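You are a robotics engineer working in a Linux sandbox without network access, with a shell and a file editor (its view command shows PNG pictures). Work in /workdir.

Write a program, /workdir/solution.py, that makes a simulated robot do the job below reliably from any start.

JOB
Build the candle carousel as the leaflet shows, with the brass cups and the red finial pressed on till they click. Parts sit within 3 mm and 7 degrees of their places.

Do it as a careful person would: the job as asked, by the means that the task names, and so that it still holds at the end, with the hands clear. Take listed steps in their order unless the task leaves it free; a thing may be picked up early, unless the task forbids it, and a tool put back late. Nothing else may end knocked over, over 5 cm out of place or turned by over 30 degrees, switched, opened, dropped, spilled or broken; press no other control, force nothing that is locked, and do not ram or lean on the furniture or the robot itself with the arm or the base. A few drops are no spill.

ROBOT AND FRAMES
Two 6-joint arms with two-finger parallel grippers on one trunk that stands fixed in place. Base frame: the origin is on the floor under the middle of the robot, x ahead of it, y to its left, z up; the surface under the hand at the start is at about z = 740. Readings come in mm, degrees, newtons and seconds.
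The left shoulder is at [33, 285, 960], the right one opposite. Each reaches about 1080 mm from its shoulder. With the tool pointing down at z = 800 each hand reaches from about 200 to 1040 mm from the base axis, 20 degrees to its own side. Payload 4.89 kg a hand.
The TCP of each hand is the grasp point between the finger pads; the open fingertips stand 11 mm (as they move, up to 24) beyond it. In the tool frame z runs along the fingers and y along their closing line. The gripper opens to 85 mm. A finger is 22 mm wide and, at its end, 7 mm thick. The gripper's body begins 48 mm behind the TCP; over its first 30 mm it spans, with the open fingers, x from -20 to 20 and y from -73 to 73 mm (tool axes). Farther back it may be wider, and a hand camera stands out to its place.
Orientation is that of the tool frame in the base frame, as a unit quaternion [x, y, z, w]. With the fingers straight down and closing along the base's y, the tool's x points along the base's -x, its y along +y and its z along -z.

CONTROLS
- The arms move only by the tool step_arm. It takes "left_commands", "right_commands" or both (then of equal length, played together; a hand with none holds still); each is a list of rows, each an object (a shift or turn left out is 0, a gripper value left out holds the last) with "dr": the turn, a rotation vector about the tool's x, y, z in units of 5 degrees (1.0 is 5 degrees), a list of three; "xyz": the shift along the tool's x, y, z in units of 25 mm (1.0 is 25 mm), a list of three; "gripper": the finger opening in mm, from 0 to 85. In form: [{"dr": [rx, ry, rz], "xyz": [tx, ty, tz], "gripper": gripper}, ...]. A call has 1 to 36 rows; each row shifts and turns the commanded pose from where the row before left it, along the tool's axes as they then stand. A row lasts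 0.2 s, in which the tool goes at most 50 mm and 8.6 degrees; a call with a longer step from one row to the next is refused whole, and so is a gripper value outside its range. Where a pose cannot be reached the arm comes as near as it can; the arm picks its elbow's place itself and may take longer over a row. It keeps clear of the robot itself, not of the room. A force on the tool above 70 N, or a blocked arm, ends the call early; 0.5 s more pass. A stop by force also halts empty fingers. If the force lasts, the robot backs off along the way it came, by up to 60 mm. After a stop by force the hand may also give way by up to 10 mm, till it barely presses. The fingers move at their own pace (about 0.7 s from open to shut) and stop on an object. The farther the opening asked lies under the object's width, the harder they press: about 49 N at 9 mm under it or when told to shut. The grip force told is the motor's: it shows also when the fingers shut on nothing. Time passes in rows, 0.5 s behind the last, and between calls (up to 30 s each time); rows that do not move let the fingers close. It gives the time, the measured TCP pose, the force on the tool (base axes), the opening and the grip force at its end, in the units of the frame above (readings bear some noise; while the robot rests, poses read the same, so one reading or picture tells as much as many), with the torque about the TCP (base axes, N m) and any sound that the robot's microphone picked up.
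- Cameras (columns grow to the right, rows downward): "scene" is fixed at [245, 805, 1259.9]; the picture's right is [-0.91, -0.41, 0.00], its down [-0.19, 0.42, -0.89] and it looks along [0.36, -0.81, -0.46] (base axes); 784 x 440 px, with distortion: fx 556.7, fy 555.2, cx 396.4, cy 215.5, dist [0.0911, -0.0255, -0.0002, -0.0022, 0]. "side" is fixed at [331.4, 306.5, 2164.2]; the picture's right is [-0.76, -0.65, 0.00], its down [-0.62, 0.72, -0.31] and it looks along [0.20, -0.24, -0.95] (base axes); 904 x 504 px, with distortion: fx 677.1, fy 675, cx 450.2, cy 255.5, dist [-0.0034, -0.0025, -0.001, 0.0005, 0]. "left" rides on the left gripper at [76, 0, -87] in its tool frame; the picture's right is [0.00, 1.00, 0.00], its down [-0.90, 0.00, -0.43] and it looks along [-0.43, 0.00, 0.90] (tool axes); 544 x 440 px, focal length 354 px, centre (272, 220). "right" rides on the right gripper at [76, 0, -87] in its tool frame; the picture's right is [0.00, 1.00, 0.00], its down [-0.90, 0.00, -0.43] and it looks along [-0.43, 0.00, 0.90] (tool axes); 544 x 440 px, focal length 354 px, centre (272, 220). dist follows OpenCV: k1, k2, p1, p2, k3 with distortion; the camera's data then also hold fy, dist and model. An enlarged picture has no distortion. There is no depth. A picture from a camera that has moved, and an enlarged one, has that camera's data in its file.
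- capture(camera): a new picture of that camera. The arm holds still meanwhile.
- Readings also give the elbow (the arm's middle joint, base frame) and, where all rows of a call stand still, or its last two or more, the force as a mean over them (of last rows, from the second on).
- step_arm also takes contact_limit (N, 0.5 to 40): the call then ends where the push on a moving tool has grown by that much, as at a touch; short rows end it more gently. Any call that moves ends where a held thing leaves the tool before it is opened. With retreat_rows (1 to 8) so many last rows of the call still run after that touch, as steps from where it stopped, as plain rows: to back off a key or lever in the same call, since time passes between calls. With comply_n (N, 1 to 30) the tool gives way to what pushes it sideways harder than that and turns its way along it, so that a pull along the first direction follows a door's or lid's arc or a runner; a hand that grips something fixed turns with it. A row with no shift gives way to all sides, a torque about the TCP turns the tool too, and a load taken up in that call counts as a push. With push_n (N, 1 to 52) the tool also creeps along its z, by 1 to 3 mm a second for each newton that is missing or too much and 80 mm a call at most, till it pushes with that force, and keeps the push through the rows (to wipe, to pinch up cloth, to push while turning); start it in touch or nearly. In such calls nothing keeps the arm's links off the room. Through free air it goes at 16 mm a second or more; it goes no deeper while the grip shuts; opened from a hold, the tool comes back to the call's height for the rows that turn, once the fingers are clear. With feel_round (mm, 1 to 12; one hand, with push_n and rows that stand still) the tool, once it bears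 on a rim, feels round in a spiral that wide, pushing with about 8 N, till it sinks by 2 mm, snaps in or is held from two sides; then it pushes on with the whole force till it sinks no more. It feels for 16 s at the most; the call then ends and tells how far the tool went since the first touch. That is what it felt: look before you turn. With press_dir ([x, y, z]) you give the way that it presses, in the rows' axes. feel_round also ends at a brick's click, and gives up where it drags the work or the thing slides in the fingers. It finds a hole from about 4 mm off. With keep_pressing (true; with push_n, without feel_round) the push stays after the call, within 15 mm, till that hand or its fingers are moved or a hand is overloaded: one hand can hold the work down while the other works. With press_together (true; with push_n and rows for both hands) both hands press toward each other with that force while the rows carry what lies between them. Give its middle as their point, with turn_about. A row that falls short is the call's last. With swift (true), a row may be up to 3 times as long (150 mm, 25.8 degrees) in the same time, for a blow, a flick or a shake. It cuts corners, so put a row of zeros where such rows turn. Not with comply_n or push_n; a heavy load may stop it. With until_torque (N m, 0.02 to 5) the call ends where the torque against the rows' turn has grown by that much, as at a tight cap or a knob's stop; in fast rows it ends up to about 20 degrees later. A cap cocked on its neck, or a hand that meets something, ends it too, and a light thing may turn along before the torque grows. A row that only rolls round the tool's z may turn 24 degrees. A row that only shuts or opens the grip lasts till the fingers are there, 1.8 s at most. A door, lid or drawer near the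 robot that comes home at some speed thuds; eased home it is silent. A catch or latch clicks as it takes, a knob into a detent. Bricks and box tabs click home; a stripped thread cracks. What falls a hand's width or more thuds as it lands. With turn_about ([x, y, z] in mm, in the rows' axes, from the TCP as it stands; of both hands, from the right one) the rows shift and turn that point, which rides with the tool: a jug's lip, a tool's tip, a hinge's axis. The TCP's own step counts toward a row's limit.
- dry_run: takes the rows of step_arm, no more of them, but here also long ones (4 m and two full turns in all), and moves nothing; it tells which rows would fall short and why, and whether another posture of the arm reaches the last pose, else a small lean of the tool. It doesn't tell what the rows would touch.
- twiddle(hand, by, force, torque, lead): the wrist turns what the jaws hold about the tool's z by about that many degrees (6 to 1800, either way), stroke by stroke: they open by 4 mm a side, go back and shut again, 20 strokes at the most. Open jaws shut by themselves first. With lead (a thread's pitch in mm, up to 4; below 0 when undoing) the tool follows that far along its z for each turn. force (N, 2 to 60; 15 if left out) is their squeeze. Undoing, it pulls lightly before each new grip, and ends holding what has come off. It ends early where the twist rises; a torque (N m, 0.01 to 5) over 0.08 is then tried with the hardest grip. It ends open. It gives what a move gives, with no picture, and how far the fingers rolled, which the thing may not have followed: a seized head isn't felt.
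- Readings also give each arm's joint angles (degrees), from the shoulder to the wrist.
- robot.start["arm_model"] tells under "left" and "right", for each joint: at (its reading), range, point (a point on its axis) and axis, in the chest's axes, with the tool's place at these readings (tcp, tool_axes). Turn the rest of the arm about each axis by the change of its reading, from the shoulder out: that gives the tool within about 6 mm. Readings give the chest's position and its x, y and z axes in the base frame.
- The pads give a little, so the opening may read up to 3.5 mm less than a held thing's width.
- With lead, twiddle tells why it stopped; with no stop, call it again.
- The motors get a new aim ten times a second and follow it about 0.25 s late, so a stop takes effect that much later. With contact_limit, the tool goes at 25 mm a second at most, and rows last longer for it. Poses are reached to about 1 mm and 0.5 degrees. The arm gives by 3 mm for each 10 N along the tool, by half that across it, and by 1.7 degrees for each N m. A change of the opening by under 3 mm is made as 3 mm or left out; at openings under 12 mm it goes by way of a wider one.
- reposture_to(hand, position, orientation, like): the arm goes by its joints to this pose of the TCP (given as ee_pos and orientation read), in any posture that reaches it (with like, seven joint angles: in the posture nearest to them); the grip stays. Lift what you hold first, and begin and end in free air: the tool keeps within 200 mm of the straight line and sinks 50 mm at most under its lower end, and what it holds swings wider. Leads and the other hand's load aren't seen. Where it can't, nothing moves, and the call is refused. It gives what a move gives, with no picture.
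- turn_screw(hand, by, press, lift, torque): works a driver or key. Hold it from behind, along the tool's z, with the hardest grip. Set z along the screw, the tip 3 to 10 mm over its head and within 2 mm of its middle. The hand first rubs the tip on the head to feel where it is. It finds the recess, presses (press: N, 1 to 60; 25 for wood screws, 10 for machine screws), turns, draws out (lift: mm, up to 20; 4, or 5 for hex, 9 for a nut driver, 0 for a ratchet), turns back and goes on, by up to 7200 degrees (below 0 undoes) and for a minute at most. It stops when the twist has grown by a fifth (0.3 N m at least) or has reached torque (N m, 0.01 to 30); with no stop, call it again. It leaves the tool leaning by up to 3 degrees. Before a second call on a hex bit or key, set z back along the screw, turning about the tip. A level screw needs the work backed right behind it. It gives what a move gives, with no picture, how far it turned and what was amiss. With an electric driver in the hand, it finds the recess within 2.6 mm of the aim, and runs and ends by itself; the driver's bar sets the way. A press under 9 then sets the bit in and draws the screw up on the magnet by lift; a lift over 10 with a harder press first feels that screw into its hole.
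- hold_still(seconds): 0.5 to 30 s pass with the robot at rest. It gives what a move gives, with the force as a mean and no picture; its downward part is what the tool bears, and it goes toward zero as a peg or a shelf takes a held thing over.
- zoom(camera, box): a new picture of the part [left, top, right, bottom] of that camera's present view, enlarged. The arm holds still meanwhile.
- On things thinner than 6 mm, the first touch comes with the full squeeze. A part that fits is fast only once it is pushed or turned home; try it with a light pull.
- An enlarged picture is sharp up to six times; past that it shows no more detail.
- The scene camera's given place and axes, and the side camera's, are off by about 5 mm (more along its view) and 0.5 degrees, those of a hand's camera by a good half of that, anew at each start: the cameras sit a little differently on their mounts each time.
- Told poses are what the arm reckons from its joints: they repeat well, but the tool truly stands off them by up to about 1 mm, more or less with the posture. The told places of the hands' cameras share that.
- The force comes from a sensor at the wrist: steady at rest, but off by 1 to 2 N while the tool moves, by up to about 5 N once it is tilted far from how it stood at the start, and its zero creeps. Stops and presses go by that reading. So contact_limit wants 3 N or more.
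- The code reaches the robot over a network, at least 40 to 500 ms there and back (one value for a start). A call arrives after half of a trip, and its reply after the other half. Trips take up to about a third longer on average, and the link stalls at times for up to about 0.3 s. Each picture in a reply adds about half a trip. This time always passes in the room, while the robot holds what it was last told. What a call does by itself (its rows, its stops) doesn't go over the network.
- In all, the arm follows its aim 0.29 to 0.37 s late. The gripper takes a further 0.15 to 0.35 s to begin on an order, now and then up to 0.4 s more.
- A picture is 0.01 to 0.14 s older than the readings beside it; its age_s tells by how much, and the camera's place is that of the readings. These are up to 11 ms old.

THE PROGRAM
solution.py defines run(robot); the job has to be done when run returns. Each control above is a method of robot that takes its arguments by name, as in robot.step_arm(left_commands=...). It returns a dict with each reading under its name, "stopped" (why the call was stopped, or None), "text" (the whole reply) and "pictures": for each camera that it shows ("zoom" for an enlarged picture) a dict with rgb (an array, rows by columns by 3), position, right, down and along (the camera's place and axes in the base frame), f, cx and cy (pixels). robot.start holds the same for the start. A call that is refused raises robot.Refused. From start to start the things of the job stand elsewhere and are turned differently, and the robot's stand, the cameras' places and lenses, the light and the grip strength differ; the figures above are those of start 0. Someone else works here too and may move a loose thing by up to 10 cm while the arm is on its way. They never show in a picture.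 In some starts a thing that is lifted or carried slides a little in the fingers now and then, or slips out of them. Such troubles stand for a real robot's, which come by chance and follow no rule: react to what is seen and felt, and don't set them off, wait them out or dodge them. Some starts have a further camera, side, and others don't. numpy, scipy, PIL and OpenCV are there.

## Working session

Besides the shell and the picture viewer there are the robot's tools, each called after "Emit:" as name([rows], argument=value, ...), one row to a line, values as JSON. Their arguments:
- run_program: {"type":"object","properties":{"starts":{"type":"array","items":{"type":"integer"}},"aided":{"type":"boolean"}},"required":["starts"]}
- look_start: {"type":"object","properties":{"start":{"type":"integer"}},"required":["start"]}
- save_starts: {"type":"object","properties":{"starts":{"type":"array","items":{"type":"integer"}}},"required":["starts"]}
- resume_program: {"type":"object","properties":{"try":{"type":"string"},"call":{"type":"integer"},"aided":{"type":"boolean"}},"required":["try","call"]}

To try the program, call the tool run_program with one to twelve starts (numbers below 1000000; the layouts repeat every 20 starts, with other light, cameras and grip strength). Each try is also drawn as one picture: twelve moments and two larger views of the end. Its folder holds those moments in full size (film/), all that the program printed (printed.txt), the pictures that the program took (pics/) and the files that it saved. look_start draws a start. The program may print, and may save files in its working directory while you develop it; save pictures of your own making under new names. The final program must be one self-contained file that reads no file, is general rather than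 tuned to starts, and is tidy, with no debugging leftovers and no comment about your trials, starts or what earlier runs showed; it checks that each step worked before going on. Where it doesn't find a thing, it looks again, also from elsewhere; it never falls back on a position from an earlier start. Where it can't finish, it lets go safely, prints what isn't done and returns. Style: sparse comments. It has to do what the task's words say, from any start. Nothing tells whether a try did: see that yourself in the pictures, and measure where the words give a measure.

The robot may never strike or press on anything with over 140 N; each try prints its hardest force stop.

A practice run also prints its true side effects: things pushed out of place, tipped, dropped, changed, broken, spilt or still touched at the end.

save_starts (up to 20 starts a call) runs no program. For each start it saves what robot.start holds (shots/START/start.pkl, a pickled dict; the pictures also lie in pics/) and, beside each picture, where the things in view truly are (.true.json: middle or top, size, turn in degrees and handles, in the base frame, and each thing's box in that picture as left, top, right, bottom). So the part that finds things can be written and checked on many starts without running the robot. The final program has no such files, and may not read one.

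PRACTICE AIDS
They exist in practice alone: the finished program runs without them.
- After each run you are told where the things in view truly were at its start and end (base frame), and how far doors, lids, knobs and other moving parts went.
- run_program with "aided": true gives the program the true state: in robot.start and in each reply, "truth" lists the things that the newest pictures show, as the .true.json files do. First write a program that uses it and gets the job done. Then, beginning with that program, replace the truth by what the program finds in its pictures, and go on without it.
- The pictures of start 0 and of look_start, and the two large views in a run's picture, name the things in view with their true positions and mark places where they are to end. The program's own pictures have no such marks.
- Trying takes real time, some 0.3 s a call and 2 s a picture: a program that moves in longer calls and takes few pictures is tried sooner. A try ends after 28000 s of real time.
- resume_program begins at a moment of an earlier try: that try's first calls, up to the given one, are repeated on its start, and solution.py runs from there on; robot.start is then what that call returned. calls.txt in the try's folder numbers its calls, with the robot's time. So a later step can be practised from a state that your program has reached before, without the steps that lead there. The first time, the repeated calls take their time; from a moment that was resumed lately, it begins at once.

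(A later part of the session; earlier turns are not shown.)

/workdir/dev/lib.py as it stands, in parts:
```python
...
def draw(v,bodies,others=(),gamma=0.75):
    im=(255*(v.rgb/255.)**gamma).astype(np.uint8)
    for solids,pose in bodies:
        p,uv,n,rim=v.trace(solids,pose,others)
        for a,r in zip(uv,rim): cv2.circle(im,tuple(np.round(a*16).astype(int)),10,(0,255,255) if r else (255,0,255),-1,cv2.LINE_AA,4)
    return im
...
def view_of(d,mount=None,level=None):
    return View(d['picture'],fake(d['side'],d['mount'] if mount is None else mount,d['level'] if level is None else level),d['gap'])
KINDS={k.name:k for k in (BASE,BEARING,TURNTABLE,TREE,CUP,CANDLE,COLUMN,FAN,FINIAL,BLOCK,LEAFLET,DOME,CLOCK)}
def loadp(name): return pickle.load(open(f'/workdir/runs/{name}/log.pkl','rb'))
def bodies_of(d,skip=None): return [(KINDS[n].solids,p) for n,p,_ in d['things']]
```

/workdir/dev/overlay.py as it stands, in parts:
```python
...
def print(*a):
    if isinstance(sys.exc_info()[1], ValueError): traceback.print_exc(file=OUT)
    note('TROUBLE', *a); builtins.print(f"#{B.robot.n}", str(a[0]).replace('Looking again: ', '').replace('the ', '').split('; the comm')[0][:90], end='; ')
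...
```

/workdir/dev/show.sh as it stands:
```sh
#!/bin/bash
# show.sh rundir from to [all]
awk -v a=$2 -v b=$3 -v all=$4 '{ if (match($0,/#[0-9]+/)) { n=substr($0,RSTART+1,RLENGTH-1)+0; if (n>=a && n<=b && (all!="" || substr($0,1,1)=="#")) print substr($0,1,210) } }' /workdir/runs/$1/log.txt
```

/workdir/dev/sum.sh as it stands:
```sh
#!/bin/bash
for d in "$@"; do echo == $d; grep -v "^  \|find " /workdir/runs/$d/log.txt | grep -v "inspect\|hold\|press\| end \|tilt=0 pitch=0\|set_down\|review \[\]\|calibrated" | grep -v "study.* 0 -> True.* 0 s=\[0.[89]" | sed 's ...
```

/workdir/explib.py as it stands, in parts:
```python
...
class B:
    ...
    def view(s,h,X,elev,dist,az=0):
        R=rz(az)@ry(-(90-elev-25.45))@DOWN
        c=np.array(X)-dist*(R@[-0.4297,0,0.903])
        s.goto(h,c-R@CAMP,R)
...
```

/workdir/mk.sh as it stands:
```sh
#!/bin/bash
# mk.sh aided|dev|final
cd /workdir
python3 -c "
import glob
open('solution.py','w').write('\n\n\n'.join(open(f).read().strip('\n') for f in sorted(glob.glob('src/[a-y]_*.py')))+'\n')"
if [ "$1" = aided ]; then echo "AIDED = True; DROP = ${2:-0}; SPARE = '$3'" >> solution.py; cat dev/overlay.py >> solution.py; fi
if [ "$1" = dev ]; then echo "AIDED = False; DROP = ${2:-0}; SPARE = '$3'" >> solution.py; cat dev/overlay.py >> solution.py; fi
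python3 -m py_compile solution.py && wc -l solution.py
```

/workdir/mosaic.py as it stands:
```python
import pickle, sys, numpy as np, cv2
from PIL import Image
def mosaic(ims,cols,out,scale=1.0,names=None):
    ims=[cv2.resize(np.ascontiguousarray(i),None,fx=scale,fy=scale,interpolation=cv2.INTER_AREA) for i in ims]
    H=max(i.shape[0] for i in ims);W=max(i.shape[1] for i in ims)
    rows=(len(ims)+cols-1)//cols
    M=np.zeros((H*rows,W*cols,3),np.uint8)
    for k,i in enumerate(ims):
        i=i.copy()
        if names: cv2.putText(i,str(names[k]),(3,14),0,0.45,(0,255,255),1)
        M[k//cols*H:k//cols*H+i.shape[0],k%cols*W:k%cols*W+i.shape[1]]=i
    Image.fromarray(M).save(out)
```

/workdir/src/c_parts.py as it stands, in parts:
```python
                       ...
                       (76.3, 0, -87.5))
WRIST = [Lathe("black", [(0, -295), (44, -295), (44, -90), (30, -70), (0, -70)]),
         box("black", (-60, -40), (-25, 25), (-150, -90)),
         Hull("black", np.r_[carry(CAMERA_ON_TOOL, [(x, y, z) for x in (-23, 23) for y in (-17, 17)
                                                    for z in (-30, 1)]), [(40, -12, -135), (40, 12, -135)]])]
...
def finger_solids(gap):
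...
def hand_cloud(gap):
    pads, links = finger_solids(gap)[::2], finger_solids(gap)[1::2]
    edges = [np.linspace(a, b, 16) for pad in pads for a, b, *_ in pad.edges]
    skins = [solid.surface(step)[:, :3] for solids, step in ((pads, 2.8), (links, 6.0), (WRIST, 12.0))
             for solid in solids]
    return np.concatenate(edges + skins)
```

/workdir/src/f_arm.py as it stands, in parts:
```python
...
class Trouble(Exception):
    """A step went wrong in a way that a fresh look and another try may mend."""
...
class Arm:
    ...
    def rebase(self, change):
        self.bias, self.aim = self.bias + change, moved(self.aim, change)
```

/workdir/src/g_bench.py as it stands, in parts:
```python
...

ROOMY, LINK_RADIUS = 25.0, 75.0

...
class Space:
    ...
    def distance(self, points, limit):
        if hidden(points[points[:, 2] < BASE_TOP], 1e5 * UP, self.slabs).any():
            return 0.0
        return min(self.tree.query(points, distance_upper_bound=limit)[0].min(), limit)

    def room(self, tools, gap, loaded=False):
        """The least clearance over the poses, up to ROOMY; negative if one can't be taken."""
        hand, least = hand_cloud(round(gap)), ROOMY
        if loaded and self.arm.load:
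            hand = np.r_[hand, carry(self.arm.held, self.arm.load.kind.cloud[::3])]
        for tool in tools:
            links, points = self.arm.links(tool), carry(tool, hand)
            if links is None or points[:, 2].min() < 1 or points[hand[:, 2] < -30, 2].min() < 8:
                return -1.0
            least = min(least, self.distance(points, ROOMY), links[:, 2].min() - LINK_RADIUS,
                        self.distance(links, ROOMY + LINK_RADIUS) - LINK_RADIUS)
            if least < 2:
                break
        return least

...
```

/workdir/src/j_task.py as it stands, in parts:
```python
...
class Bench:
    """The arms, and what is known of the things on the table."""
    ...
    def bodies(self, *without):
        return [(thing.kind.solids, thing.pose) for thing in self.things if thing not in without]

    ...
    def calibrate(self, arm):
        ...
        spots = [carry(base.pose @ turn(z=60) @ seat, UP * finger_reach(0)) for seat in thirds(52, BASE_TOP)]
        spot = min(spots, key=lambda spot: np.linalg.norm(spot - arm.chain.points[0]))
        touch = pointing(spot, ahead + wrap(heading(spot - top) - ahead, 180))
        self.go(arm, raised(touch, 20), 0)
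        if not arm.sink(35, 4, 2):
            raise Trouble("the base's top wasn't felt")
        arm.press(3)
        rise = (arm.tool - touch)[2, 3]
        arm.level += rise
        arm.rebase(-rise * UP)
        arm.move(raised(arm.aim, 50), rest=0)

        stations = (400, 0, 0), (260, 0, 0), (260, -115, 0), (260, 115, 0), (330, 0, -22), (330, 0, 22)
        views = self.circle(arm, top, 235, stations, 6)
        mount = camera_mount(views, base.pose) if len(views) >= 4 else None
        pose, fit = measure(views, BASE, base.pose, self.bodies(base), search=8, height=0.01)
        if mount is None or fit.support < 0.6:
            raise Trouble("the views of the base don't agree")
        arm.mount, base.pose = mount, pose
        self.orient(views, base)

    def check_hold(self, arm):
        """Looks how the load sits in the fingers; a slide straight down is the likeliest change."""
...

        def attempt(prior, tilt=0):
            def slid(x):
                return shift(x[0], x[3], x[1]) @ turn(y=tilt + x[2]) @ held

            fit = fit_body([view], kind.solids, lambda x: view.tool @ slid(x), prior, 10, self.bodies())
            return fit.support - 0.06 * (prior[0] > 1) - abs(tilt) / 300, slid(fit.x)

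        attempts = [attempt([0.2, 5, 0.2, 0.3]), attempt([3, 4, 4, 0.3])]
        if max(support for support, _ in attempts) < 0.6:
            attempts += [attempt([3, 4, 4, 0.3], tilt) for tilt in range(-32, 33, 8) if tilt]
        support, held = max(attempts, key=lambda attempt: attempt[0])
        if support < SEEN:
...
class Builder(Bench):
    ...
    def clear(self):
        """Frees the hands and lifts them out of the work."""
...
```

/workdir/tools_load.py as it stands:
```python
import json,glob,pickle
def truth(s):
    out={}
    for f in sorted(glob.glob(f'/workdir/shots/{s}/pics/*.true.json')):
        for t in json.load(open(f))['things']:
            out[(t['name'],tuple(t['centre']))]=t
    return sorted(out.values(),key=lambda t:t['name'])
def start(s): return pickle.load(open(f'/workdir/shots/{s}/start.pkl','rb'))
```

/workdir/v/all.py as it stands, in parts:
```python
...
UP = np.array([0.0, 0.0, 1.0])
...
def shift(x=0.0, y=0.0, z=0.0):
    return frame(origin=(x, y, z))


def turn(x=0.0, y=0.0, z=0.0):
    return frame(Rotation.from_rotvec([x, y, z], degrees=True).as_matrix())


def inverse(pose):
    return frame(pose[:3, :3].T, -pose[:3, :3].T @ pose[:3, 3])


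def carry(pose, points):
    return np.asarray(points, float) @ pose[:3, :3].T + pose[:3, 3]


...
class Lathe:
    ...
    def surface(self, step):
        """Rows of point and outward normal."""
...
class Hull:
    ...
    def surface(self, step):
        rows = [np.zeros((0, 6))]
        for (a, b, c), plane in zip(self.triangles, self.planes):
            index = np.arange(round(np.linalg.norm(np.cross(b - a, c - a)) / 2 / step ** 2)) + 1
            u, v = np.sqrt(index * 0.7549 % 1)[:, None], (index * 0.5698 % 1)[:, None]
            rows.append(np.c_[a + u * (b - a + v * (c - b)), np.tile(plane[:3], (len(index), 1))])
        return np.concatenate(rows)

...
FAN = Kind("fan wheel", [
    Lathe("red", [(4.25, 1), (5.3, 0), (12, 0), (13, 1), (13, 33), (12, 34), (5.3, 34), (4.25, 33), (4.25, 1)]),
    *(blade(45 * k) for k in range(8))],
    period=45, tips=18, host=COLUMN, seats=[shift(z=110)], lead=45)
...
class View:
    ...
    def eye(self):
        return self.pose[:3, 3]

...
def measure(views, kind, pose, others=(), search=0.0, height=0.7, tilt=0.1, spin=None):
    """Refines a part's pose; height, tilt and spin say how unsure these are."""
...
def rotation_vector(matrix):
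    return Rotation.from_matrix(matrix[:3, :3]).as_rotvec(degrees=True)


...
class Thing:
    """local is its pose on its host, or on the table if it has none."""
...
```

```bash
cd /workdir && python3 - <<'E'
def edit(f, pairs):
    s=open(f).read()
    for a,b in pairs:
        assert s.count(a)==1,(f,a,s.count(a))
        s=s.replace(a,b)
    open(f,'w').write(s)
edit('src/g_bench.py',[("ROOMY, LINK_RADIUS = 25.0, 75.0","ROOMY, LINK_RADIUS, WRIST_MARGIN = 25.0, 75.0, 7.0"),
("""        for tool in tools:
            links, points = self.arm.links(tool), carry(tool, hand)
""","""        wrist = hand[:, 2] < -69
        for tool in tools:
            links, points = self.arm.links(tool), carry(tool, hand)
"""),
("""            least = min(least, self.distance(points, ROOMY), links[:, 2].min() - LINK_RADIUS,
""","""            least = min(least, self.distance(points[~wrist], ROOMY), links[:, 2].min() - LINK_RADIUS,
                        self.distance(points[wrist], ROOMY + WRIST_MARGIN) - WRIST_MARGIN,
""")])
edit('src/c_parts.py',[("(44, -90), (30, -70), (0, -70)","(44, -86), (30, -70), (0, -70)"),("(-25, 25), (-150, -90))","(-25, 25), (-150, -86))")])
E
sed -n 50,100p dev/t_plan.py
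cat > v/t3.py <<'E'
exec(open('/workdir/dev/lib.py').read())
# worst overestimate of clearance: how far can a point on a solid's skin be from the cloud
from scipy.spatial import KDTree
for gap in (20,38,60):
    t=KDTree(hand_cloud(gap))
    for name,ss in (('pads',finger_solids(gap)[::2]),('links',finger_solids(gap)[1::2]),('wrist',WRIST)):
        print(gap,name,[np.round(np.percentile(t.query(s.surface(1.5)[:,:3])[0],[50,99,100]),1) for s in ss])
E
python3 v/t3.py
```

```text
                if not free(): t.pose=moved(last,d*0.8); break
                if not 200<t.middle[0]<930 or (level and r>(100 if level<30 else 45)): break
            return
    t.pose=old
def trial(n,seed,p):
    rnd=random.Random(seed); b=B(Fake(n)); b.things=world(n); b.log=[]; b.mark_area()
    for a in b.arms: a.move(raised(a.aim,100))
    while b.vacancy():
        kind,host,ix=b.vacancy()
        loose=[t for t in b.every(kind) if not t.host]
        if not loose: b.log.append('?'+kind.name); b.things.append(Thing(kind,kind.seats[ix],host,ix)); continue
        if rnd.random()<p and len(b.log)<45:
            t=rnd.choice(loose); fall(b,t,rnd); loose=[t]
            if len(b.look_round(t.middle,100,230,0))<3: print(n,'few study views',t.middle.round())
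        if kind in (COLUMN,FINIAL):
            top=max(t.cloud[:,2].max() for t in b.fitted())
            if len(b.look_round(carry(b.base.pose,UP*top/2),100,260+top/2,-15))<3: print(n,'few review views')
        for i in range(6):
            try:
                b.fill(loose,host,ix)
                if any(t.host for t in loose) or b.vacancy()!=(kind,host,ix): break
            except Trouble as e:
                if getattr(b,'pushed',None): b.pushed=None; continue
                t=max(loose,key=lambda t:t.tilt)
                print(n,seed,'TROUBLE',e,b.log[-2:],t.middle.round(),'tilt',round(t.tilt),'head',round(heading(t.pose[:3,2])),'r',round(np.linalg.norm(t.middle[:2]-b.base.pose[:2,3])),'room',round(b.space(b.arms[0],t).distance(t.cloud,50)),traceback.extract_tb(e.__traceback__)[-3].name,flush=True)
                if DEBUG: globals().update(b=b,t=t); raise
                for a in b.arms: a.load=None; a.stop=0; a.cmd=a.aim=pointing((380,35+515*np.sign(a.chain.points[0,1]),360),0); a.send([STILL])
                if t not in b.things: b.things.append(t)
                t.host,t.local,t.seat=host,kind.seats[ix],ix
                break
        else: print(n,seed,'LOOP',b.log[-6:]); t=loose[0]; t.host,t.local,t.seat=host,kind.seats[ix],ix
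    return b
DEBUG=False
if __name__=='__main__':
    for n in eval(sys.argv[1]):
        t0=time.time(); b=trial(n,n+int(sys.argv[3]),float(sys.argv[2])); print(n,f'{time.time()-t0:.0f}s',len(b.log),' '.join(l for l in b.log if not l.endswith(('L0','R0'))),flush=True)
20 pads [array([0.9, 2.2, 2.7]), array([0.9, 2.2, 2.7])]
20 links [array([2.4, 5.3, 7.6]), array([2.4, 5.3, 7.6])]
20 wrist [array([4.7, 8.1, 8.8]), array([ 4.8, 10.5, 11.9]), array([ 5. , 10.1, 12.1])]
38 pads [array([0.9, 2.2, 2.7]), array([0.9, 2.2, 2.7])]
38 links [array([2.4, 5.2, 6.7]), array([2.4, 5.2, 6.7])]
38 wrist [array([4.7, 8.1, 8.8]), array([ 4.8, 10.5, 11.9]), array([ 5. , 10.1, 12.1])]
60 pads [array([0.9, 2.1, 2.4]), array([0.9, 2.1, 2.4])]
60 links [array([2.4, 5.2, 6.1]), array([2.4, 5.2, 6.1])]
60 wrist [array([4.7, 8.1, 9. ]), array([ 4.8, 10.5, 11.9]), array([ 5. , 10.1, 12.1])]
```

```bash
cd /workdir && sed -i 's/(links, 6.0)/(links, 4.5)/' src/c_parts.py && export OMP_NUM_THREADS=1 OPENBLAS_NUM_THREADS=1 && (timeout 3000 python3 dev/t_plan.py "range(0,10)" 0 0 > v/p0.txt 2>&1 & timeout 3000 python3 dev/t_plan.py "range(10,20)" 0 0 > v/p1.txt 2>&1; wait); cat v/p0.txt v/p1.txt
```

```text
Still running in the background as job /tmp/bash_jobs.1000/a8d8107b9f6e (pid 1718).
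```

```bash
cd /workdir && cat v/p0.txt v/p1.txt
```

```text
0 110s 16 finiL100 finiL58
1 112s 15 finiL58
2 98s 15 finiL58
3 97s 16 brasL15 finiL58
4 85s 16 coluL15 finiL58
5 108s 15 finiL58
6 94s 15 finiL58
7 118s 15 finiL52n
8 127s 16 finiL85 finiL58
9 121s 16 finiL100 finiL58
10 128s 17 brasL15 finiL115 finiL58
11 134s 16 finiL115 finiR58
12 104s 17 bearL15 finiR85 finiR58
13 86s 16 finiL85 finiL58
14 113s 16 finiL135 finiL58
15 97s 15 finiL58
16 108s 16 finiL135 finiL58
17 133s 16 finiL85 finiL58
18 129s 15 finiL58
19 109s 16 finiL55 finiL58
```

```bash
cd /workdir && ./mk.sh dev && cp -r src v/src_020
```

```text
1974 solution.py
```

Emit:
run_program(starts=[13,14,15,16])

```text
start 13: the program ran to its end; ended at 1531 s after 488 calls; force stops 0; side effects: none; picture: runs/020_start13/film.png
truly, at the start (base frame, mm): carousel base middle [645.0, 20.0, 769.0], turned -90.0 degrees; steel bearing middle [797.0, -38.0, 746.0], turned 43.0 degrees; white turntable middle [446.0, 280.0, 762.0], turned -2.0 degrees; wooden fir tree middle [716.0, 197.0, 767.0], turned -153.0 degrees; wooden fir tree middle [706.0, 386.0, 767.0], turned 13.0 degrees; wooden fir tree middle [767.0, 359.0, 767.0], turned -169.0 degrees; turned column middle [677.0, 266.0, 817.0], turned 96.0 degrees; fan wheel middle [744.0, -232.0, 757.0], turned -82.0 degrees; small red candle middle [405.0, -53.0, 781.0], turned 126.0 degrees; small red candle middle [431.0, -89.0, 781.0], turned 126.0 degrees; small red candle middle [458.0, -126.0, 781.0], turned 126.0 degrees; red finial middle [839.0, 235.0, 751.0], turned 135.0 degrees; brass candle cup middle [633.0, 338.0, 755.0], turned 67.0 degrees; brass candle cup middle [449.0, 41.0, 755.0], turned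 83.0 degrees; brass candle cup middle [820.0, 91.0, 755.0], turned -118.0 degrees; clock head middle [570.0, 495.0, 783.0], turned -90.0 degrees
truly, at the end (base frame, mm): carousel base middle [587.0, 97.0, 769.0], turned -93.0 degrees; steel bearing middle [586.0, 98.0, 767.0], turned 55.0 degrees; white turntable middle [587.0, 98.0, 795.0], turned 29.0 degrees; wooden fir tree middle [551.0, 98.0, 808.0], turned -155.0 degrees; wooden fir tree middle [605.0, 128.0, 808.0], turned 26.0 degrees; wooden fir tree middle [604.0, 67.0, 808.0], turned 150.0 degrees; turned column middle [586.0, 98.0, 880.0], turned 82.0 degrees; fan wheel middle [587.0, 98.0, 930.0], turned -31.0 degrees; small red candle middle [542.0, 28.0, 811.0], turned 123.0 degrees; small red candle middle [549.0, 171.0, 811.0], turned -177.0 degrees; small red candle middle [669.0, 94.0, 811.0], turned 169.0 degrees; red finial middle [586.0, 98.0, 965.0], turned -30.0 degrees; brass candle cup middle [549.0, 170.0, 776.0], turned 34.0 degrees; brass candle cup middle [669.0, 93.0, 776.0], turned 80.0 degrees; brass candle cup middle [542.0, 29.0, 776.0], turned -62.0 degrees; clock head middle [570.0, 495.0, 783.0], turned -90.0 degrees
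#36 views of base don't agree;

start 14: the program ran to its end; ended at 1492 s after 485 calls; force stops 0; side effects: none; picture: runs/020_start14/film.png
truly, at the start (base frame, mm): carousel base middle [595.0, 70.0, 769.0], turned -90.0 degrees; steel bearing middle [807.0, 369.0, 746.0], turned 32.0 degrees; white turntable middle [404.0, 312.0, 762.0], turned -178.0 degrees; wooden fir tree middle [600.0, 317.0, 767.0], turned -158.0 degrees; wooden fir tree middle [540.0, 246.0, 767.0], turned -71.0 degrees; wooden fir tree middle [649.0, 324.0, 767.0], turned -86.0 degrees; turned column middle [729.0, 303.0, 817.0], turned 107.0 degrees; fan wheel middle [655.0, -229.0, 757.0], turned -87.0 degrees; small red candle middle [505.0, -136.0, 781.0], turned 90.0 degrees; small red candle middle [505.0, -181.0, 781.0], turned 90.0 degrees; small red candle middle [504.0, -226.0, 781.0], turned 90.0 degrees; red finial middle [674.0, 248.0, 751.0], turned 45.0 degrees; brass candle cup middle [761.0, 4.0, 755.0], turned -176.0 degrees; brass candle cup middle [409.0, -9.0, 755.0], turned 50.0 degrees; brass candle cup middle [776.0, 104.0, 755.0], turned 164.0 degrees; clear dome middle [695.0, 580.0, 834.0], turned 90.0 degrees
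truly, at the end (base frame, mm): carousel base middle [594.0, 71.0, 769.0], turned -90.0 degrees; steel bearing middle [594.0, 70.0, 767.0], turned 2.0 degrees; white turntable middle [594.0, 70.0, 795.0], turned 149.0 degrees; wooden fir tree middle [558.0, 71.0, 808.0], turned 170.0 degrees; wooden fir tree middle [613.0, 101.0, 808.0], turned -29.0 degrees; wooden fir tree middle [611.0, 39.0, 808.0], turned 155.0 degrees; turned column middle [594.0, 70.0, 880.0], turned 90.0 degrees; fan wheel middle [594.0, 70.0, 930.0], turned -76.0 degrees; small red candle middle [553.0, 142.0, 811.0], turned 75.0 degrees; small red candle middle [553.0, 0.0, 811.0], turned 104.0 degrees; small red candle middle [676.0, 70.0, 811.0], turned 60.0 degrees; red finial middle [594.0, 70.0, 965.0], turned -3.0 degrees; brass candle cup middle [553.0, 0.0, 776.0], turned -118.0 degrees; brass candle cup middle [676.0, 70.0, 776.0], turned 50.0 degrees; brass candle cup middle [553.0, 142.0, 776.0], turned 122.0 degrees; clock head middle [520.0, 545.0, 783.0], turned -90.0 degrees
#203 brass cup is not where it was;

start 15: the program ran to its end; ended at 1295 s after 469 calls; force stops 0; side effects: none; picture: runs/020_start15/film.png
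truly, at the start (base frame, mm): carousel base middle [657.0, 74.0, 769.0], turned -87.0 degrees; steel bearing middle [499.0, 130.0, 746.0], turned 28.0 degrees; white turntable middle [532.0, 271.0, 762.0], turned 0.0 degrees; wooden fir tree middle [624.0, 364.0, 767.0], turned 82.0 degrees; wooden fir tree middle [625.0, 423.0, 767.0], turned -168.0 degrees; wooden fir tree middle [707.0, 231.0, 767.0], turned -138.0 degrees; turned column middle [793.0, 232.0, 817.0], turned 105.0 degrees; fan wheel middle [733.0, -178.0, 757.0], turned 101.0 degrees; small red candle middle [466.0, -56.0, 781.0], turned 85.0 degrees; small red candle middle [463.0, -101.0, 781.0], turned 85.0 degrees; small red candle middle [459.0, -146.0, 781.0], turned 85.0 degrees; red finial middle [690.0, 335.0, 751.0], turned -44.0 degrees; brass candle cup middle [778.0, 294.0, 755.0], turned 161.0 degrees; brass candle cup middle [816.0, 68.0, 755.0], turned 109.0 degrees; brass candle cup middle [827.0, -5.0, 755.0], turned 137.0 degrees; clock head middle [570.0, 545.0, 783.0], turned -90.0 degrees
truly, at the end (base frame, mm): carousel base middle [657.0, 74.0, 769.0], turned -88.0 degrees; steel bearing middle [657.0, 74.0, 767.0], turned 16.0 degrees; white turntable middle [657.0, 73.0, 795.0], turned 34.0 degrees; wooden fir tree middle [622.0, 71.0, 808.0], turned 58.0 degrees; wooden fir tree middle [673.0, 106.0, 808.0], turned -165.0 degrees; wooden fir tree middle [678.0, 43.0, 808.0], turned -135.0 degrees; turned column middle [657.0, 73.0, 880.0], turned 79.0 degrees; fan wheel middle [657.0, 73.0, 930.0], turned 155.0 degrees; small red candle middle [619.0, 1.0, 811.0], turned 88.0 degrees; small red candle middle [613.0, 142.0, 811.0], turned 73.0 degrees; small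 red candle middle [739.0, 77.0, 811.0], turned 58.0 degrees; red finial middle [657.0, 73.0, 965.0], turned -25.0 degrees; brass candle cup middle [619.0, 1.0, 776.0], turned 16.0 degrees; brass candle cup middle [739.0, 77.0, 776.0], turned 111.0 degrees; brass candle cup middle [613.0, 143.0, 776.0], turned 125.0 degrees; clock head middle [570.0, 545.0, 783.0], turned -90.0 degrees
#357 fan wheel is askew in fingers;

start 16: the program ran to its end; ended at 1405 s after 494 calls; force stops 0; side effects: none; picture: runs/020_start16/film.png
truly, at the start (base frame, mm): carousel base middle [595.0, 70.0, 769.0], turned -90.0 degrees; steel bearing middle [744.0, 90.0, 746.0], turned 84.0 degrees; white turntable middle [446.0, 300.0, 762.0], turned -92.0 degrees; wooden fir tree middle [714.0, 383.0, 767.0], turned -162.0 degrees; wooden fir tree middle [437.0, 208.0, 767.0], turned 59.0 degrees; wooden fir tree middle [603.0, 365.0, 767.0], turned -94.0 degrees; turned column middle [698.0, 296.0, 817.0], turned 75.0 degrees; fan wheel middle [666.0, -287.0, 757.0], turned 61.0 degrees; small red candle middle [492.0, -145.0, 781.0], turned 98.0 degrees; small red candle middle [498.0, -190.0, 781.0], turned 98.0 degrees; small red candle middle [504.0, -234.0, 781.0], turned 98.0 degrees; red finial middle [603.0, 254.0, 751.0], turned 85.0 degrees; brass candle cup middle [399.0, 120.0, 755.0], turned 145.0 degrees; brass candle cup middle [412.0, 12.0, 755.0], turned -54.0 degrees; brass candle cup middle [407.0, -77.0, 755.0], turned 157.0 degrees; candle block middle [498.0, -190.0, 751.0], turned 98.0 degrees
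truly, at the end (base frame, mm): carousel base middle [595.0, 70.0, 769.0], turned -90.0 degrees; steel bearing middle [595.0, 70.0, 767.0], turned 85.0 degrees; white turntable middle [595.0, 70.0, 795.0], turned -90.0 degrees; wooden fir tree middle [612.0, 39.0, 808.0], turned 122.0 degrees; wooden fir tree middle [613.0, 101.0, 808.0], turned 103.0 degrees; wooden fir tree middle [559.0, 70.0, 808.0], turned -126.0 degrees; turned column middle [594.0, 70.0, 880.0], turned 60.0 degrees; fan wheel middle [594.0, 70.0, 930.0], turned 105.0 degrees; small red candle middle [554.0, -2.0, 811.0], turned 112.0 degrees; small red candle middle [677.0, 70.0, 811.0], turned 69.0 degrees; small red candle middle [554.0, 141.0, 811.0], turned 128.0 degrees; red finial middle [594.0, 70.0, 965.0], turned -70.0 degrees; brass candle cup middle [677.0, 70.0, 776.0], turned 141.0 degrees; brass candle cup middle [554.0, -1.0, 776.0], turned 9.0 degrees; brass candle cup middle [554.0, 141.0, 776.0], turned -145.0 degrees; clock head middle [520.0, 545.0, 783.0], turned -90.0 degrees
#85 turntable is not where it was;
```

```bash
cd /workdir; dev/sum.sh 020_start13 020_start14 020_start15 020_start16; grep -H "find.* 0/\|find.* [12]/3" runs/020*/log.txt | cut -c1-150
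```

```text
== 020_start13
#36 TROUBLE the views of the base don't agree
#51 orient base -1.9 s=0.76
#422 take finial left tilt=88 pitch=85 lean=3 twist=43 width=20 gap=36
#437 take finial left tilt=88 pitch=58 lean=30 twist=151 width=20 gap=36
cpu 574 pictures 156
== 020_start14
#203 TROUBLE the brass cup is not where it was
#369 orient turntable -2.1 s=0.81
#422 take finial left tilt=88 pitch=135 lean=47 twist=45 width=20 gap=36
#436 take finial left tilt=88 pitch=58 lean=30 twist=1 width=20 gap=36
cpu 564 pictures 157
== 020_start15
#357 TROUBLE the fan wheel is askew in the fingers
#420 take finial left tilt=88 pitch=58 lean=30 twist=48 width=20 gap=36
cpu 527 pictures 155
== 020_start16
#85 TROUBLE the turntable is not where it was
#107 study turntable [459. 356.  23.] 0 -> True [459. 357.  22.] 1 s=[0.8, 0.83, 0.85] 
#107 take turntable left tilt=1 pitch=0 lean=1 twist=3 width=22 gap=38
#360 align -2.4
#431 take finial left tilt=88 pitch=135 lean=47 twist=84 width=20 gap=36
#445 take finial left tilt=88 pitch=58 lean=30 twist=1 width=20 gap=36
cpu 574 pictures 157
```

```bash
cd /workdir; dev/show.sh 020_start15 344 362 all | cut -c1-170; dev/show.sh 020_start13 17 38 all | cut -c1-170
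```

```text
  #344 t=878.4 r 30r  [721.1, -232.8, 853.2] F [0.83, -0.62, 0.09] g 42.3 0.1  
#345 inspect fan wheel at [ 733.2 -178.5   -0.5] x=[ 1.1  0.  -1.3 -0.   0.  -0.1] s=0.92 n=857 
  #346 t=881.4 r 9r  [732.1, -178.9, 812.5] F [0.79, -0.39, 0.1] g 42.3 0.1  
#347 inspect fan wheel at [ 733.2 -178.6   -0.4] x=[-0.  -0.   0.1 -0.   0.  -0. ] s=0.91 n=1704 
  #348 t=882.9 r 2r  [732.8, -178.2, 811.8] F [0.5, -0.5, 0.3] g 42.3 0.1  
  #349 t=885.0 r 7r {'contact_limit': 5} [732.6, -178.4, 781.3] F [0.5, -0.7, 0.1] g 42.3 0.0  
  #350 t=886.8 r 3r  [732.6, -178.4, 781.0] F [0.51, -0.61, 0.35] g 25.5 42.1  
#351 inspect fan wheel at [ 733.3 -178.9   -0.4] x=[ 0.1 -0.3 -0.  -0.1  0.   0. ] s=0.90 n=871 
  #352 t=889.0 r 6r  [732.5, -178.3, 806.0] F [0.5, -0.6, 0.0] g 25.5 42.3  
  #353 t=897.5 r 36r  [698.2, 109.8, 1058.6] F [0.4, -0.7, 0.4] g 25.5 42.3  
  #354 t=898.6 r 2r  [698.3, 109.7, 1058.7] F [0.51, -0.53, 0.27] g 25.5 42.6  
#355 inspect base at [657.2  73.7  -0.5] x=[ 0.5  1.3 -0.  -0.   0.   0. ] s=0.72 n=34 
#356 inspect column at [658.   73.3  62.5] x=[ 0.8 -0.4 -0.   0.   0.  -0. ] s=0.91 n=186 
#357 hold fan wheel x=[3.8 4.5 3.3 0.1] s=0.52/10 held=[-0.3 -0.4 41.2] 0 
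#357 TROUBLE Looking again: the fan wheel is askew in the fingers
  #358 t=901.6 r 3r  [698.3, 109.7, 1058.7] F [0.49, -0.57, 0.26] g 25.5 41.9  
#358 set_down
  #359 t=909.9 r 36r  [469.9, 290.8, 796.5] F [0.7, -0.7, 0.1] g 25.5 42.4  
  #360 t=911.1 r 2r  [469.9, 290.8, 796.6] F [0.71, -0.59, 0.02] g 25.5 42.0  
#361 hold fan wheel SLID x=[-0.   8.1 -0.   0.2] s=0.55/10 held=[-0.4 -0.2 49.3] 0 
  #362 t=913.9 r 4r  [469.5, 290.4, 804.5] F [0.7, -0.6, -0.14] g 25.5 42.2  
  #17 t=76.6 r 21r  [596.0, -3.5, 947.3] F [0.41, -0.43, 0.44] g 85.3 0.0  
#18 inspect base at [643.4  16.2   4.2] x=[-0.7 -3.3  0.7 -0.   0.  -0. ] s=0.88 n=329 
  #19 t=82.0 r 16r  [591.5, 16.9, 803.8] F [0.14, -0.5, 0.5] g 0.0 38.7  
  #20 t=85.3 r 18r {'contact_limit': 4} [591.8, 17.0, 784.8] F [-0.3, -0.4, 1.1] g 0.0 38.4 stopped in row 12 (right hand): TOUCH 
  #21 t=87.2 r 4r  [591.8, 17.0, 784.8] F [-0.34, -0.77, 3.03] g 0.0 37.8  
  #22 t=88.4 r 1r  [591.8, 17.0, 784.8] F [0.2, -0.4, 1.0] g 0.0 38.9  
#22 press 3 off  ->  
  #23 t=90.1 r 3r  [591.5, 16.5, 834.7] F [-0.1, -0.2, 0.1] g 0.0 38.4  
  #24 t=95.1 r 18r  [557.5, -25.2, 1035.3] F [0.21, -0.1, 0.3] g 85.3 0.0  
  #26 t=99.4 r 12r  [611.9, 1.3, 908.6] F [0.15, -0.4, 0.42] g 85.3 0.1  
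  #28 t=107.3 r 28r  [642.4, 52.0, 908.3] F [-0.33, -0.28, 0.56] g 85.3 0.1  
  #30 t=117.0 r 36r  [666.5, 4.3, 908.3] F [0.0, -0.5, 0.4] g 85.3 0.1  
  #31 t=121.0 r 15r  [671.3, -5.2, 908.4] F [-0.05, 0.14, 0.01] g 85.3 0.1  
  #33 t=128.9 r 29r  [517.6, -45.0, 931.8] F [0.28, 0.83, -0.94] g 85.3 0.1  
  #35 t=133.8 r 15r  [659.7, 24.3, 981.4] F [0.35, -0.63, 1.89] g 85.3 0.0  
#36 TROUBLE Looking again: the views of the base don't agree
  #37 t=137.2 r 3r  [659.7, 24.3, 981.5] F [0.46, -0.54, 1.65] g 85.3 0.0  
  #38 t=140.0 r 9r  [659.6, 24.4, 1030.9] F [0.1, -0.4, 1.8] g 85.3 0.0  
```

```bash
cd /workdir && cat > v/t1.py <<'E'
exec(open('/workdir/dev/lib.py').read())
L=loadp('020_start15'); ims=[]
ds=[d for d in L['views'] if d['load'] and d['load'][0]=='fan wheel']
for d in ds[:3]:
    v=view_of(d); held=d['load'][1]
    best=None
    for dz in (0,4,8,12):
        p0=v.tool@shift(z=dz)@held
        p,fit=measure([v],FAN,p0,[],search=0,height=4,tilt=4,spin=5)
        h=inverse(v.tool)@p
        print(d['n'],dz,round(fit.support,2),fit.count,h[:3,3].round(1),rotation_vector(h@inverse(held)).round(1))
        if best is None or fit.support>best[0]: best=fit.support,p
    ims.append(draw(v,[(FAN.solids,best[1])]))
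cv2.imwrite('v/crop.png',np.hstack([cv2.resize(i,(544,440)) for i in ims])[...,::-1])
E
python3 v/t1.py; grep "hold fan" runs/0{16,17,18,20}*/log.txt | cut -c1-120 | head -40
```

```text
355 0 0.41 713 [-1.1 -0.6 42.4] [ 1.6 -2.8  0.6]
355 4 0.48 764 [-0.2 -0.7 47.2] [2.2 1.1 0.6]
355 8 0.66 789 [-0.  -0.6 48.7] [0.5 0.6 1.1]
355 12 0.51 810 [-0.3 -0.5 48.7] [ 0.3 -1.9  0.5]
356 0 0.35 704 [-0.9 -0.8 42.1] [ 2.2 -2.2  0.6]
356 4 0.36 741 [-0.2 -0.6 46.8] [-0.8 -0.9  0.4]
356 8 0.47 753 [-0.3 -0.5 48.9] [-0.4 -0.7  0.5]
356 12 0.46 757 [-0.3 -0.4 49.2] [ 0.4 -1.4  0.4]
357 0 0.38 858 [-0.6 -0.6 42.9] [ 2.1 -0.8  0.3]
357 4 0.84 858 [-0.  -0.6 48.4] [0.6 0.  1.1]
357 8 0.84 858 [-0.  -0.6 48.4] [0.6 0.  1.1]
357 12 0.84 859 [-0.1 -0.5 48.4] [ 0.6 -0.   1.2]
runs/016_start1/log.txt:#364 hold fan wheel x=[ 0.1 -0.3  0.1  0.2] s=0.80/2 held=[ 0.7  0.3 41.1] 0 
runs/016_start1/log.txt:#366 hold fan wheel x=[ 0.1  0.1 -0.1  0.1] s=0.81/2 held=[ 0.7  0.4 41.2] 0 
runs/016_start2/log.txt:#363 hold fan wheel x=[ 0.2 -0.1  0.   0.2] s=0.82/2 held=[ 0.6 -0.2 42. ] 0 
runs/016_start2/log.txt:#365 hold fan wheel x=[ 0.1 -0.1  0.1  0.1] s=0.83/2 held=[ 0.7 -0.1 41.9] 0 
runs/016_start3/log.txt:#425 hold fan wheel x=[-0.1  0.1 -0.   0.2] s=0.85/2 held=[-0.2  0.4 40.3] 0 
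runs/016_start3/log.txt:#427 hold fan wheel x=[-0.1  0.1  0.   0. ] s=0.83/2 held=[-0.2  0.4 40.4] 0 
runs/016_start4/log.txt:#385 hold fan wheel x=[-0.  -0.1  0.2 -0. ] s=0.78/2 held=[-0.2 -0.  40.1] 0 
runs/016_start4/log.txt:#387 hold fan wheel x=[-0.  -0.1  0.1  0.1] s=0.76/2 held=[-0.2  0.1 40. ] 0 
runs/017_start5/log.txt:#494 hold fan wheel x=[-0.1  0.1  0.1 -0.1] s=0.79/2 held=[ 0.7  0.  41. ] 0 
runs/017_start5/log.txt:#496 hold fan wheel x=[-0.   0.  -0.   0.1] s=0.81/2 held=[ 0.7  0.1 41.1] 0 
runs/017_start6/log.txt:#384 hold fan wheel x=[ 0.1 -0.1  0.1  0.3] s=0.80/2 held=[ 0.1  0.4 40.3] 0 
runs/017_start6/log.txt:#386 hold fan wheel x=[-0.   0.1  0.1  0.1] s=0.82/2 held=[ 0.1  0.5 40.4] 0 
runs/017_start7/log.txt:#396 hold fan wheel x=[ 0.2 -0.2  0.   0. ] s=0.78/2 held=[ 0.1  0.5 40.4] 0 
runs/017_start7/log.txt:#398 hold fan wheel x=[ 0.  -0.   0.  -0.1] s=0.79/2 held=[ 0.1  0.5 40.4] 0 
runs/017_start8/log.txt:#534 hold fan wheel x=[ 0.3 -0.1  0.1 -0. ] s=0.81/2 held=[-0.6 -0.  40.9] 0 
runs/017_start8/log.txt:#536 hold fan wheel x=[ 0.2 -0.2 -0.   0.1] s=0.78/2 held=[-0.5  0.  40.7] 0 
runs/018_start10/log.txt:#426 hold fan wheel x=[ 0.2 -0.   0.1  0.3] s=0.77/2 held=[-0.3 -0.4 41. ] 0 
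runs/018_start10/log.txt:#428 hold fan wheel x=[ 0.1 -0.2  0.   0.2] s=0.75/2 held=[-0.2 -0.2 40.9] 0 
runs/018_start11/log.txt:#360 hold fan wheel x=[ 0.4 -0.1  0.2  0.1] s=0.81/2 held=[-0.6  0.  41.4] 0 
runs/018_start11/log.txt:#362 hold fan wheel x=[ 0.1 -0.2  0.1 -0. ] s=0.83/2 held=[-0.5  0.  41.2] 0 
runs/018_start12/log.txt:#421 hold fan wheel x=[ 0.1  0.   0.1 -0. ] s=0.81/2 held=[-1.  -0.1 39.8] 0 
runs/018_start12/log.txt:#423 hold fan wheel x=[ 0.  -0.1  0.   0.1] s=0.79/2 held=[-1.  -0.  39.7] 0 
runs/018_start9/log.txt:#370 hold fan wheel x=[ 0.  -0.1  0.1  0. ] s=0.80/2 held=[ 0.1 -0.1 41. ] 0 
runs/018_start9/log.txt:#372 hold fan wheel x=[-0.  -0.1  0.1  0. ] s=0.79/2 held=[ 0.1 -0.  40.9] 0 
runs/020_start13/log.txt:#405 hold fan wheel x=[ 0.3 -0.1  0.1 -0. ] s=0.78/2 held=[-0.6  0.1 41. ] 0 
runs/020_start13/log.txt:#407 hold fan wheel x=[ 0.1 -0.1  0.1  0. ] s=0.78/2 held=[-0.5  0.1 40.9] 0 
runs/020_start14/log.txt:#406 hold fan wheel x=[ 0.2 -0.  -0.2 -0. ] s=0.81/2 held=[-0.3 -0.1 40.6] 0 
runs/020_start14/log.txt:#408 hold fan wheel x=[ 0.  0. -0. -0.] s=0.81/2 held=[-0.3 -0.1 40.6] 0 
runs/020_start15/log.txt:#357 hold fan wheel x=[3.8 4.5 3.3 0.1] s=0.52/10 held=[-0.3 -0.4 41.2] 0 
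runs/020_start15/log.txt:#361 hold fan wheel SLID x=[-0.   8.1 -0.   0.2] s=0.55/10 held=[-0.4 -0.2 49.3] 0 
runs/020_start15/log.txt:#405 hold fan wheel x=[0.2 0.1 0.1 0. ] s=0.78/2 held=[-0.3 -0.5 40.9] 0 
runs/020_start15/log.txt:#407 hold fan wheel x=[ 0.  -0.   0.1 -0. ] s=0.75/2 held=[-0.2 -0.5 40.9] 0 
runs/020_start16/log.txt:#414 hold fan wheel x=[ 0.1 -0.1  0.   0.2] s=0.79/2 held=[ 0.2 -0.5 40.9] 0 
runs/020_start16/log.txt:#416 hold fan wheel x=[ 0. -0.  0.  0.] s=0.81/2 held=[ 0.3 -0.5 40.9] 0 
```

View /workdir/v/crop.png

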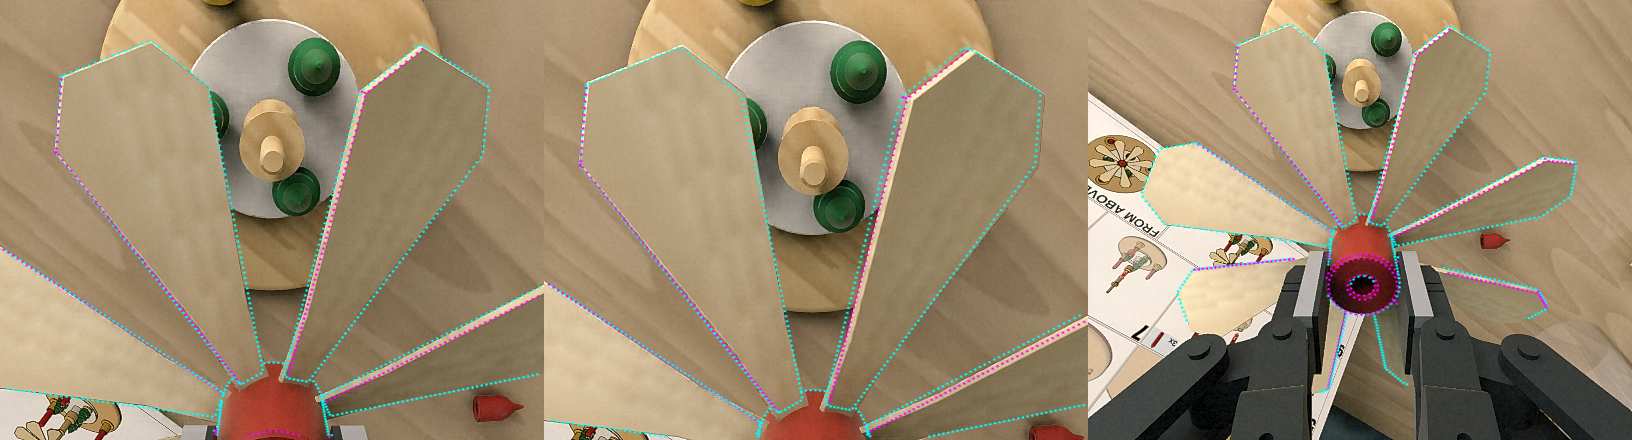

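```bash
cd /workdir && python3 - <<'E'
def edit(f, pairs):
    s=open(f).read()
    for a,b in pairs:
        assert s.count(a)==1,(f,a,s.count(a))
        s=s.replace(a,b)
    open(f,'w').write(s)
edit('src/j_task.py',[("""        def attempt(prior, tilt=0):
            def slid(x):
                return shift(x[0], x[3], x[1]) @ turn(y=tilt + x[2]) @ held

            fit = fit_body([view], kind.solids, lambda x: view.tool @ slid(x), prior, 10, self.bodies())
            return fit.support - 0.06 * (prior[0] > 1) - abs(tilt) / 300, slid(fit.x)

        attempts = [attempt([0.2, 5, 0.2, 0.3]), attempt([3, 4, 4, 0.3])]
        if max(support for support, _ in attempts) < 0.6:
            attempts += [attempt([3, 4, 4, 0.3], tilt) for tilt in range(-32, 33, 8) if tilt]
""","""        def attempt(straight, down=0, tilt=0):
            def slid(x):
                return shift(x[0], x[1], down + x[2]) @ turn(y=tilt + x[3]) @ held @ turn(z=x[4])

            prior = [*((0.2, 0.3, 5, 0.2) if straight else (3, 0.3, 4, 4)), 1.5 if kind.period else 0.01]
            fit = fit_body([view], kind.solids, lambda x: view.tool @ slid(x), prior, 10, self.bodies())
            return fit.support - 0.06 * (not straight) - abs(tilt) / 300, slid(fit.x)

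        attempts = [attempt(True), attempt(False)]
        if max(support for support, _ in attempts) < 0.6:
            attempts += [attempt(straight, down) for straight in (True, False) for down in (6, 12)]
            attempts += [attempt(False, tilt=tilt) for tilt in range(-32, 33, 8) if tilt]
""")])
E
cat > dev/t_hold.py <<'E'
exec(open('/workdir/dev/lib.py').read())
import re
fb=fit_body; fits=[]
def fit_body(*a,**k): f=fb(*a,**k); fits.append(f); return f
for run in sys.argv[1:]:
    L=loadp(run); log=open(f'/workdir/runs/{run}/log.txt').read()
    holds={int(m[1]):m for m in re.finditer(r'#(\d+) hold .*s=([\d.]+)/(\d+) held=\[(.*?)\]',log)}
    out=[]
    for d in L['views']:
        if d['n'] in holds:
            v=view_of(d); kind=KINDS[d['load'][0]]
            arm=types.SimpleNamespace(load=Thing(kind,np.eye(4)),held=d['load'][1],tool=v.tool,look=lambda *a:v)
            b=types.SimpleNamespace(bodies=lambda:bodies_of(d)); fits.clear()
            try: Bench.check_hold(b,arm); r=''
            except Trouble: r='ASKEW'
            m=holds[d['n']]; old=np.array(m[4].split(),float); e=arm.held[:3,3]-old; s=max(f.support for f in fits)
            if np.abs(e).max()>0.35 or r or abs(s-float(m[2]))>0.04 or s<0.65: print(run,d['n'],kind.name,'s',m[2],round(s,2),len(fits),e.round(1),r)
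    print(run,len(holds))
E
OMP_NUM_THREADS=1 python3 dev/t_hold.py 020_start15 020_start13 020_start14 020_start16
```

```text
020_start15 357 fan wheel s 0.52 0.82 2 [ 0.2 -0.1  7.2] 
020_start15 361 fan wheel s 0.55 0.86 2 [ 0.3 -0.4 -1. ] 
020_start15 31
020_start13 30
020_start14 30
020_start16 30
```

```bash
cd /workdir && python3 - <<'E'
def edit(f, pairs):
    s=open(f).read()
    for a,b in pairs:
        assert s.count(a)==1,(f,a,s.count(a))
        s=s.replace(a,b)
    open(f,'w').write(s)
edit('src/j_task.py',[("""        arm.level += rise
        arm.rebase(-rise * UP)
""","""        arm.relevel(rise)
"""),
("""            raise Trouble("the views of the base don't agree")
""","""            arm.relevel(-rise)
            raise Trouble("the views of the base don't agree")
""")])
s=open('src/f_arm.py').read().rstrip('\n')+'''

    def relevel(self, rise):
        self.level += rise
        self.rebase(-rise * UP)
'''
open('src/f_arm.py','w').write(s)
E
./mk.sh dev; rm -f runs/0{19,20}*/log.pkl; df -h /workdir | tail -1
```

```text
1980 solution.py
/dev/vda        252G  2.0G   80G   3% /
```

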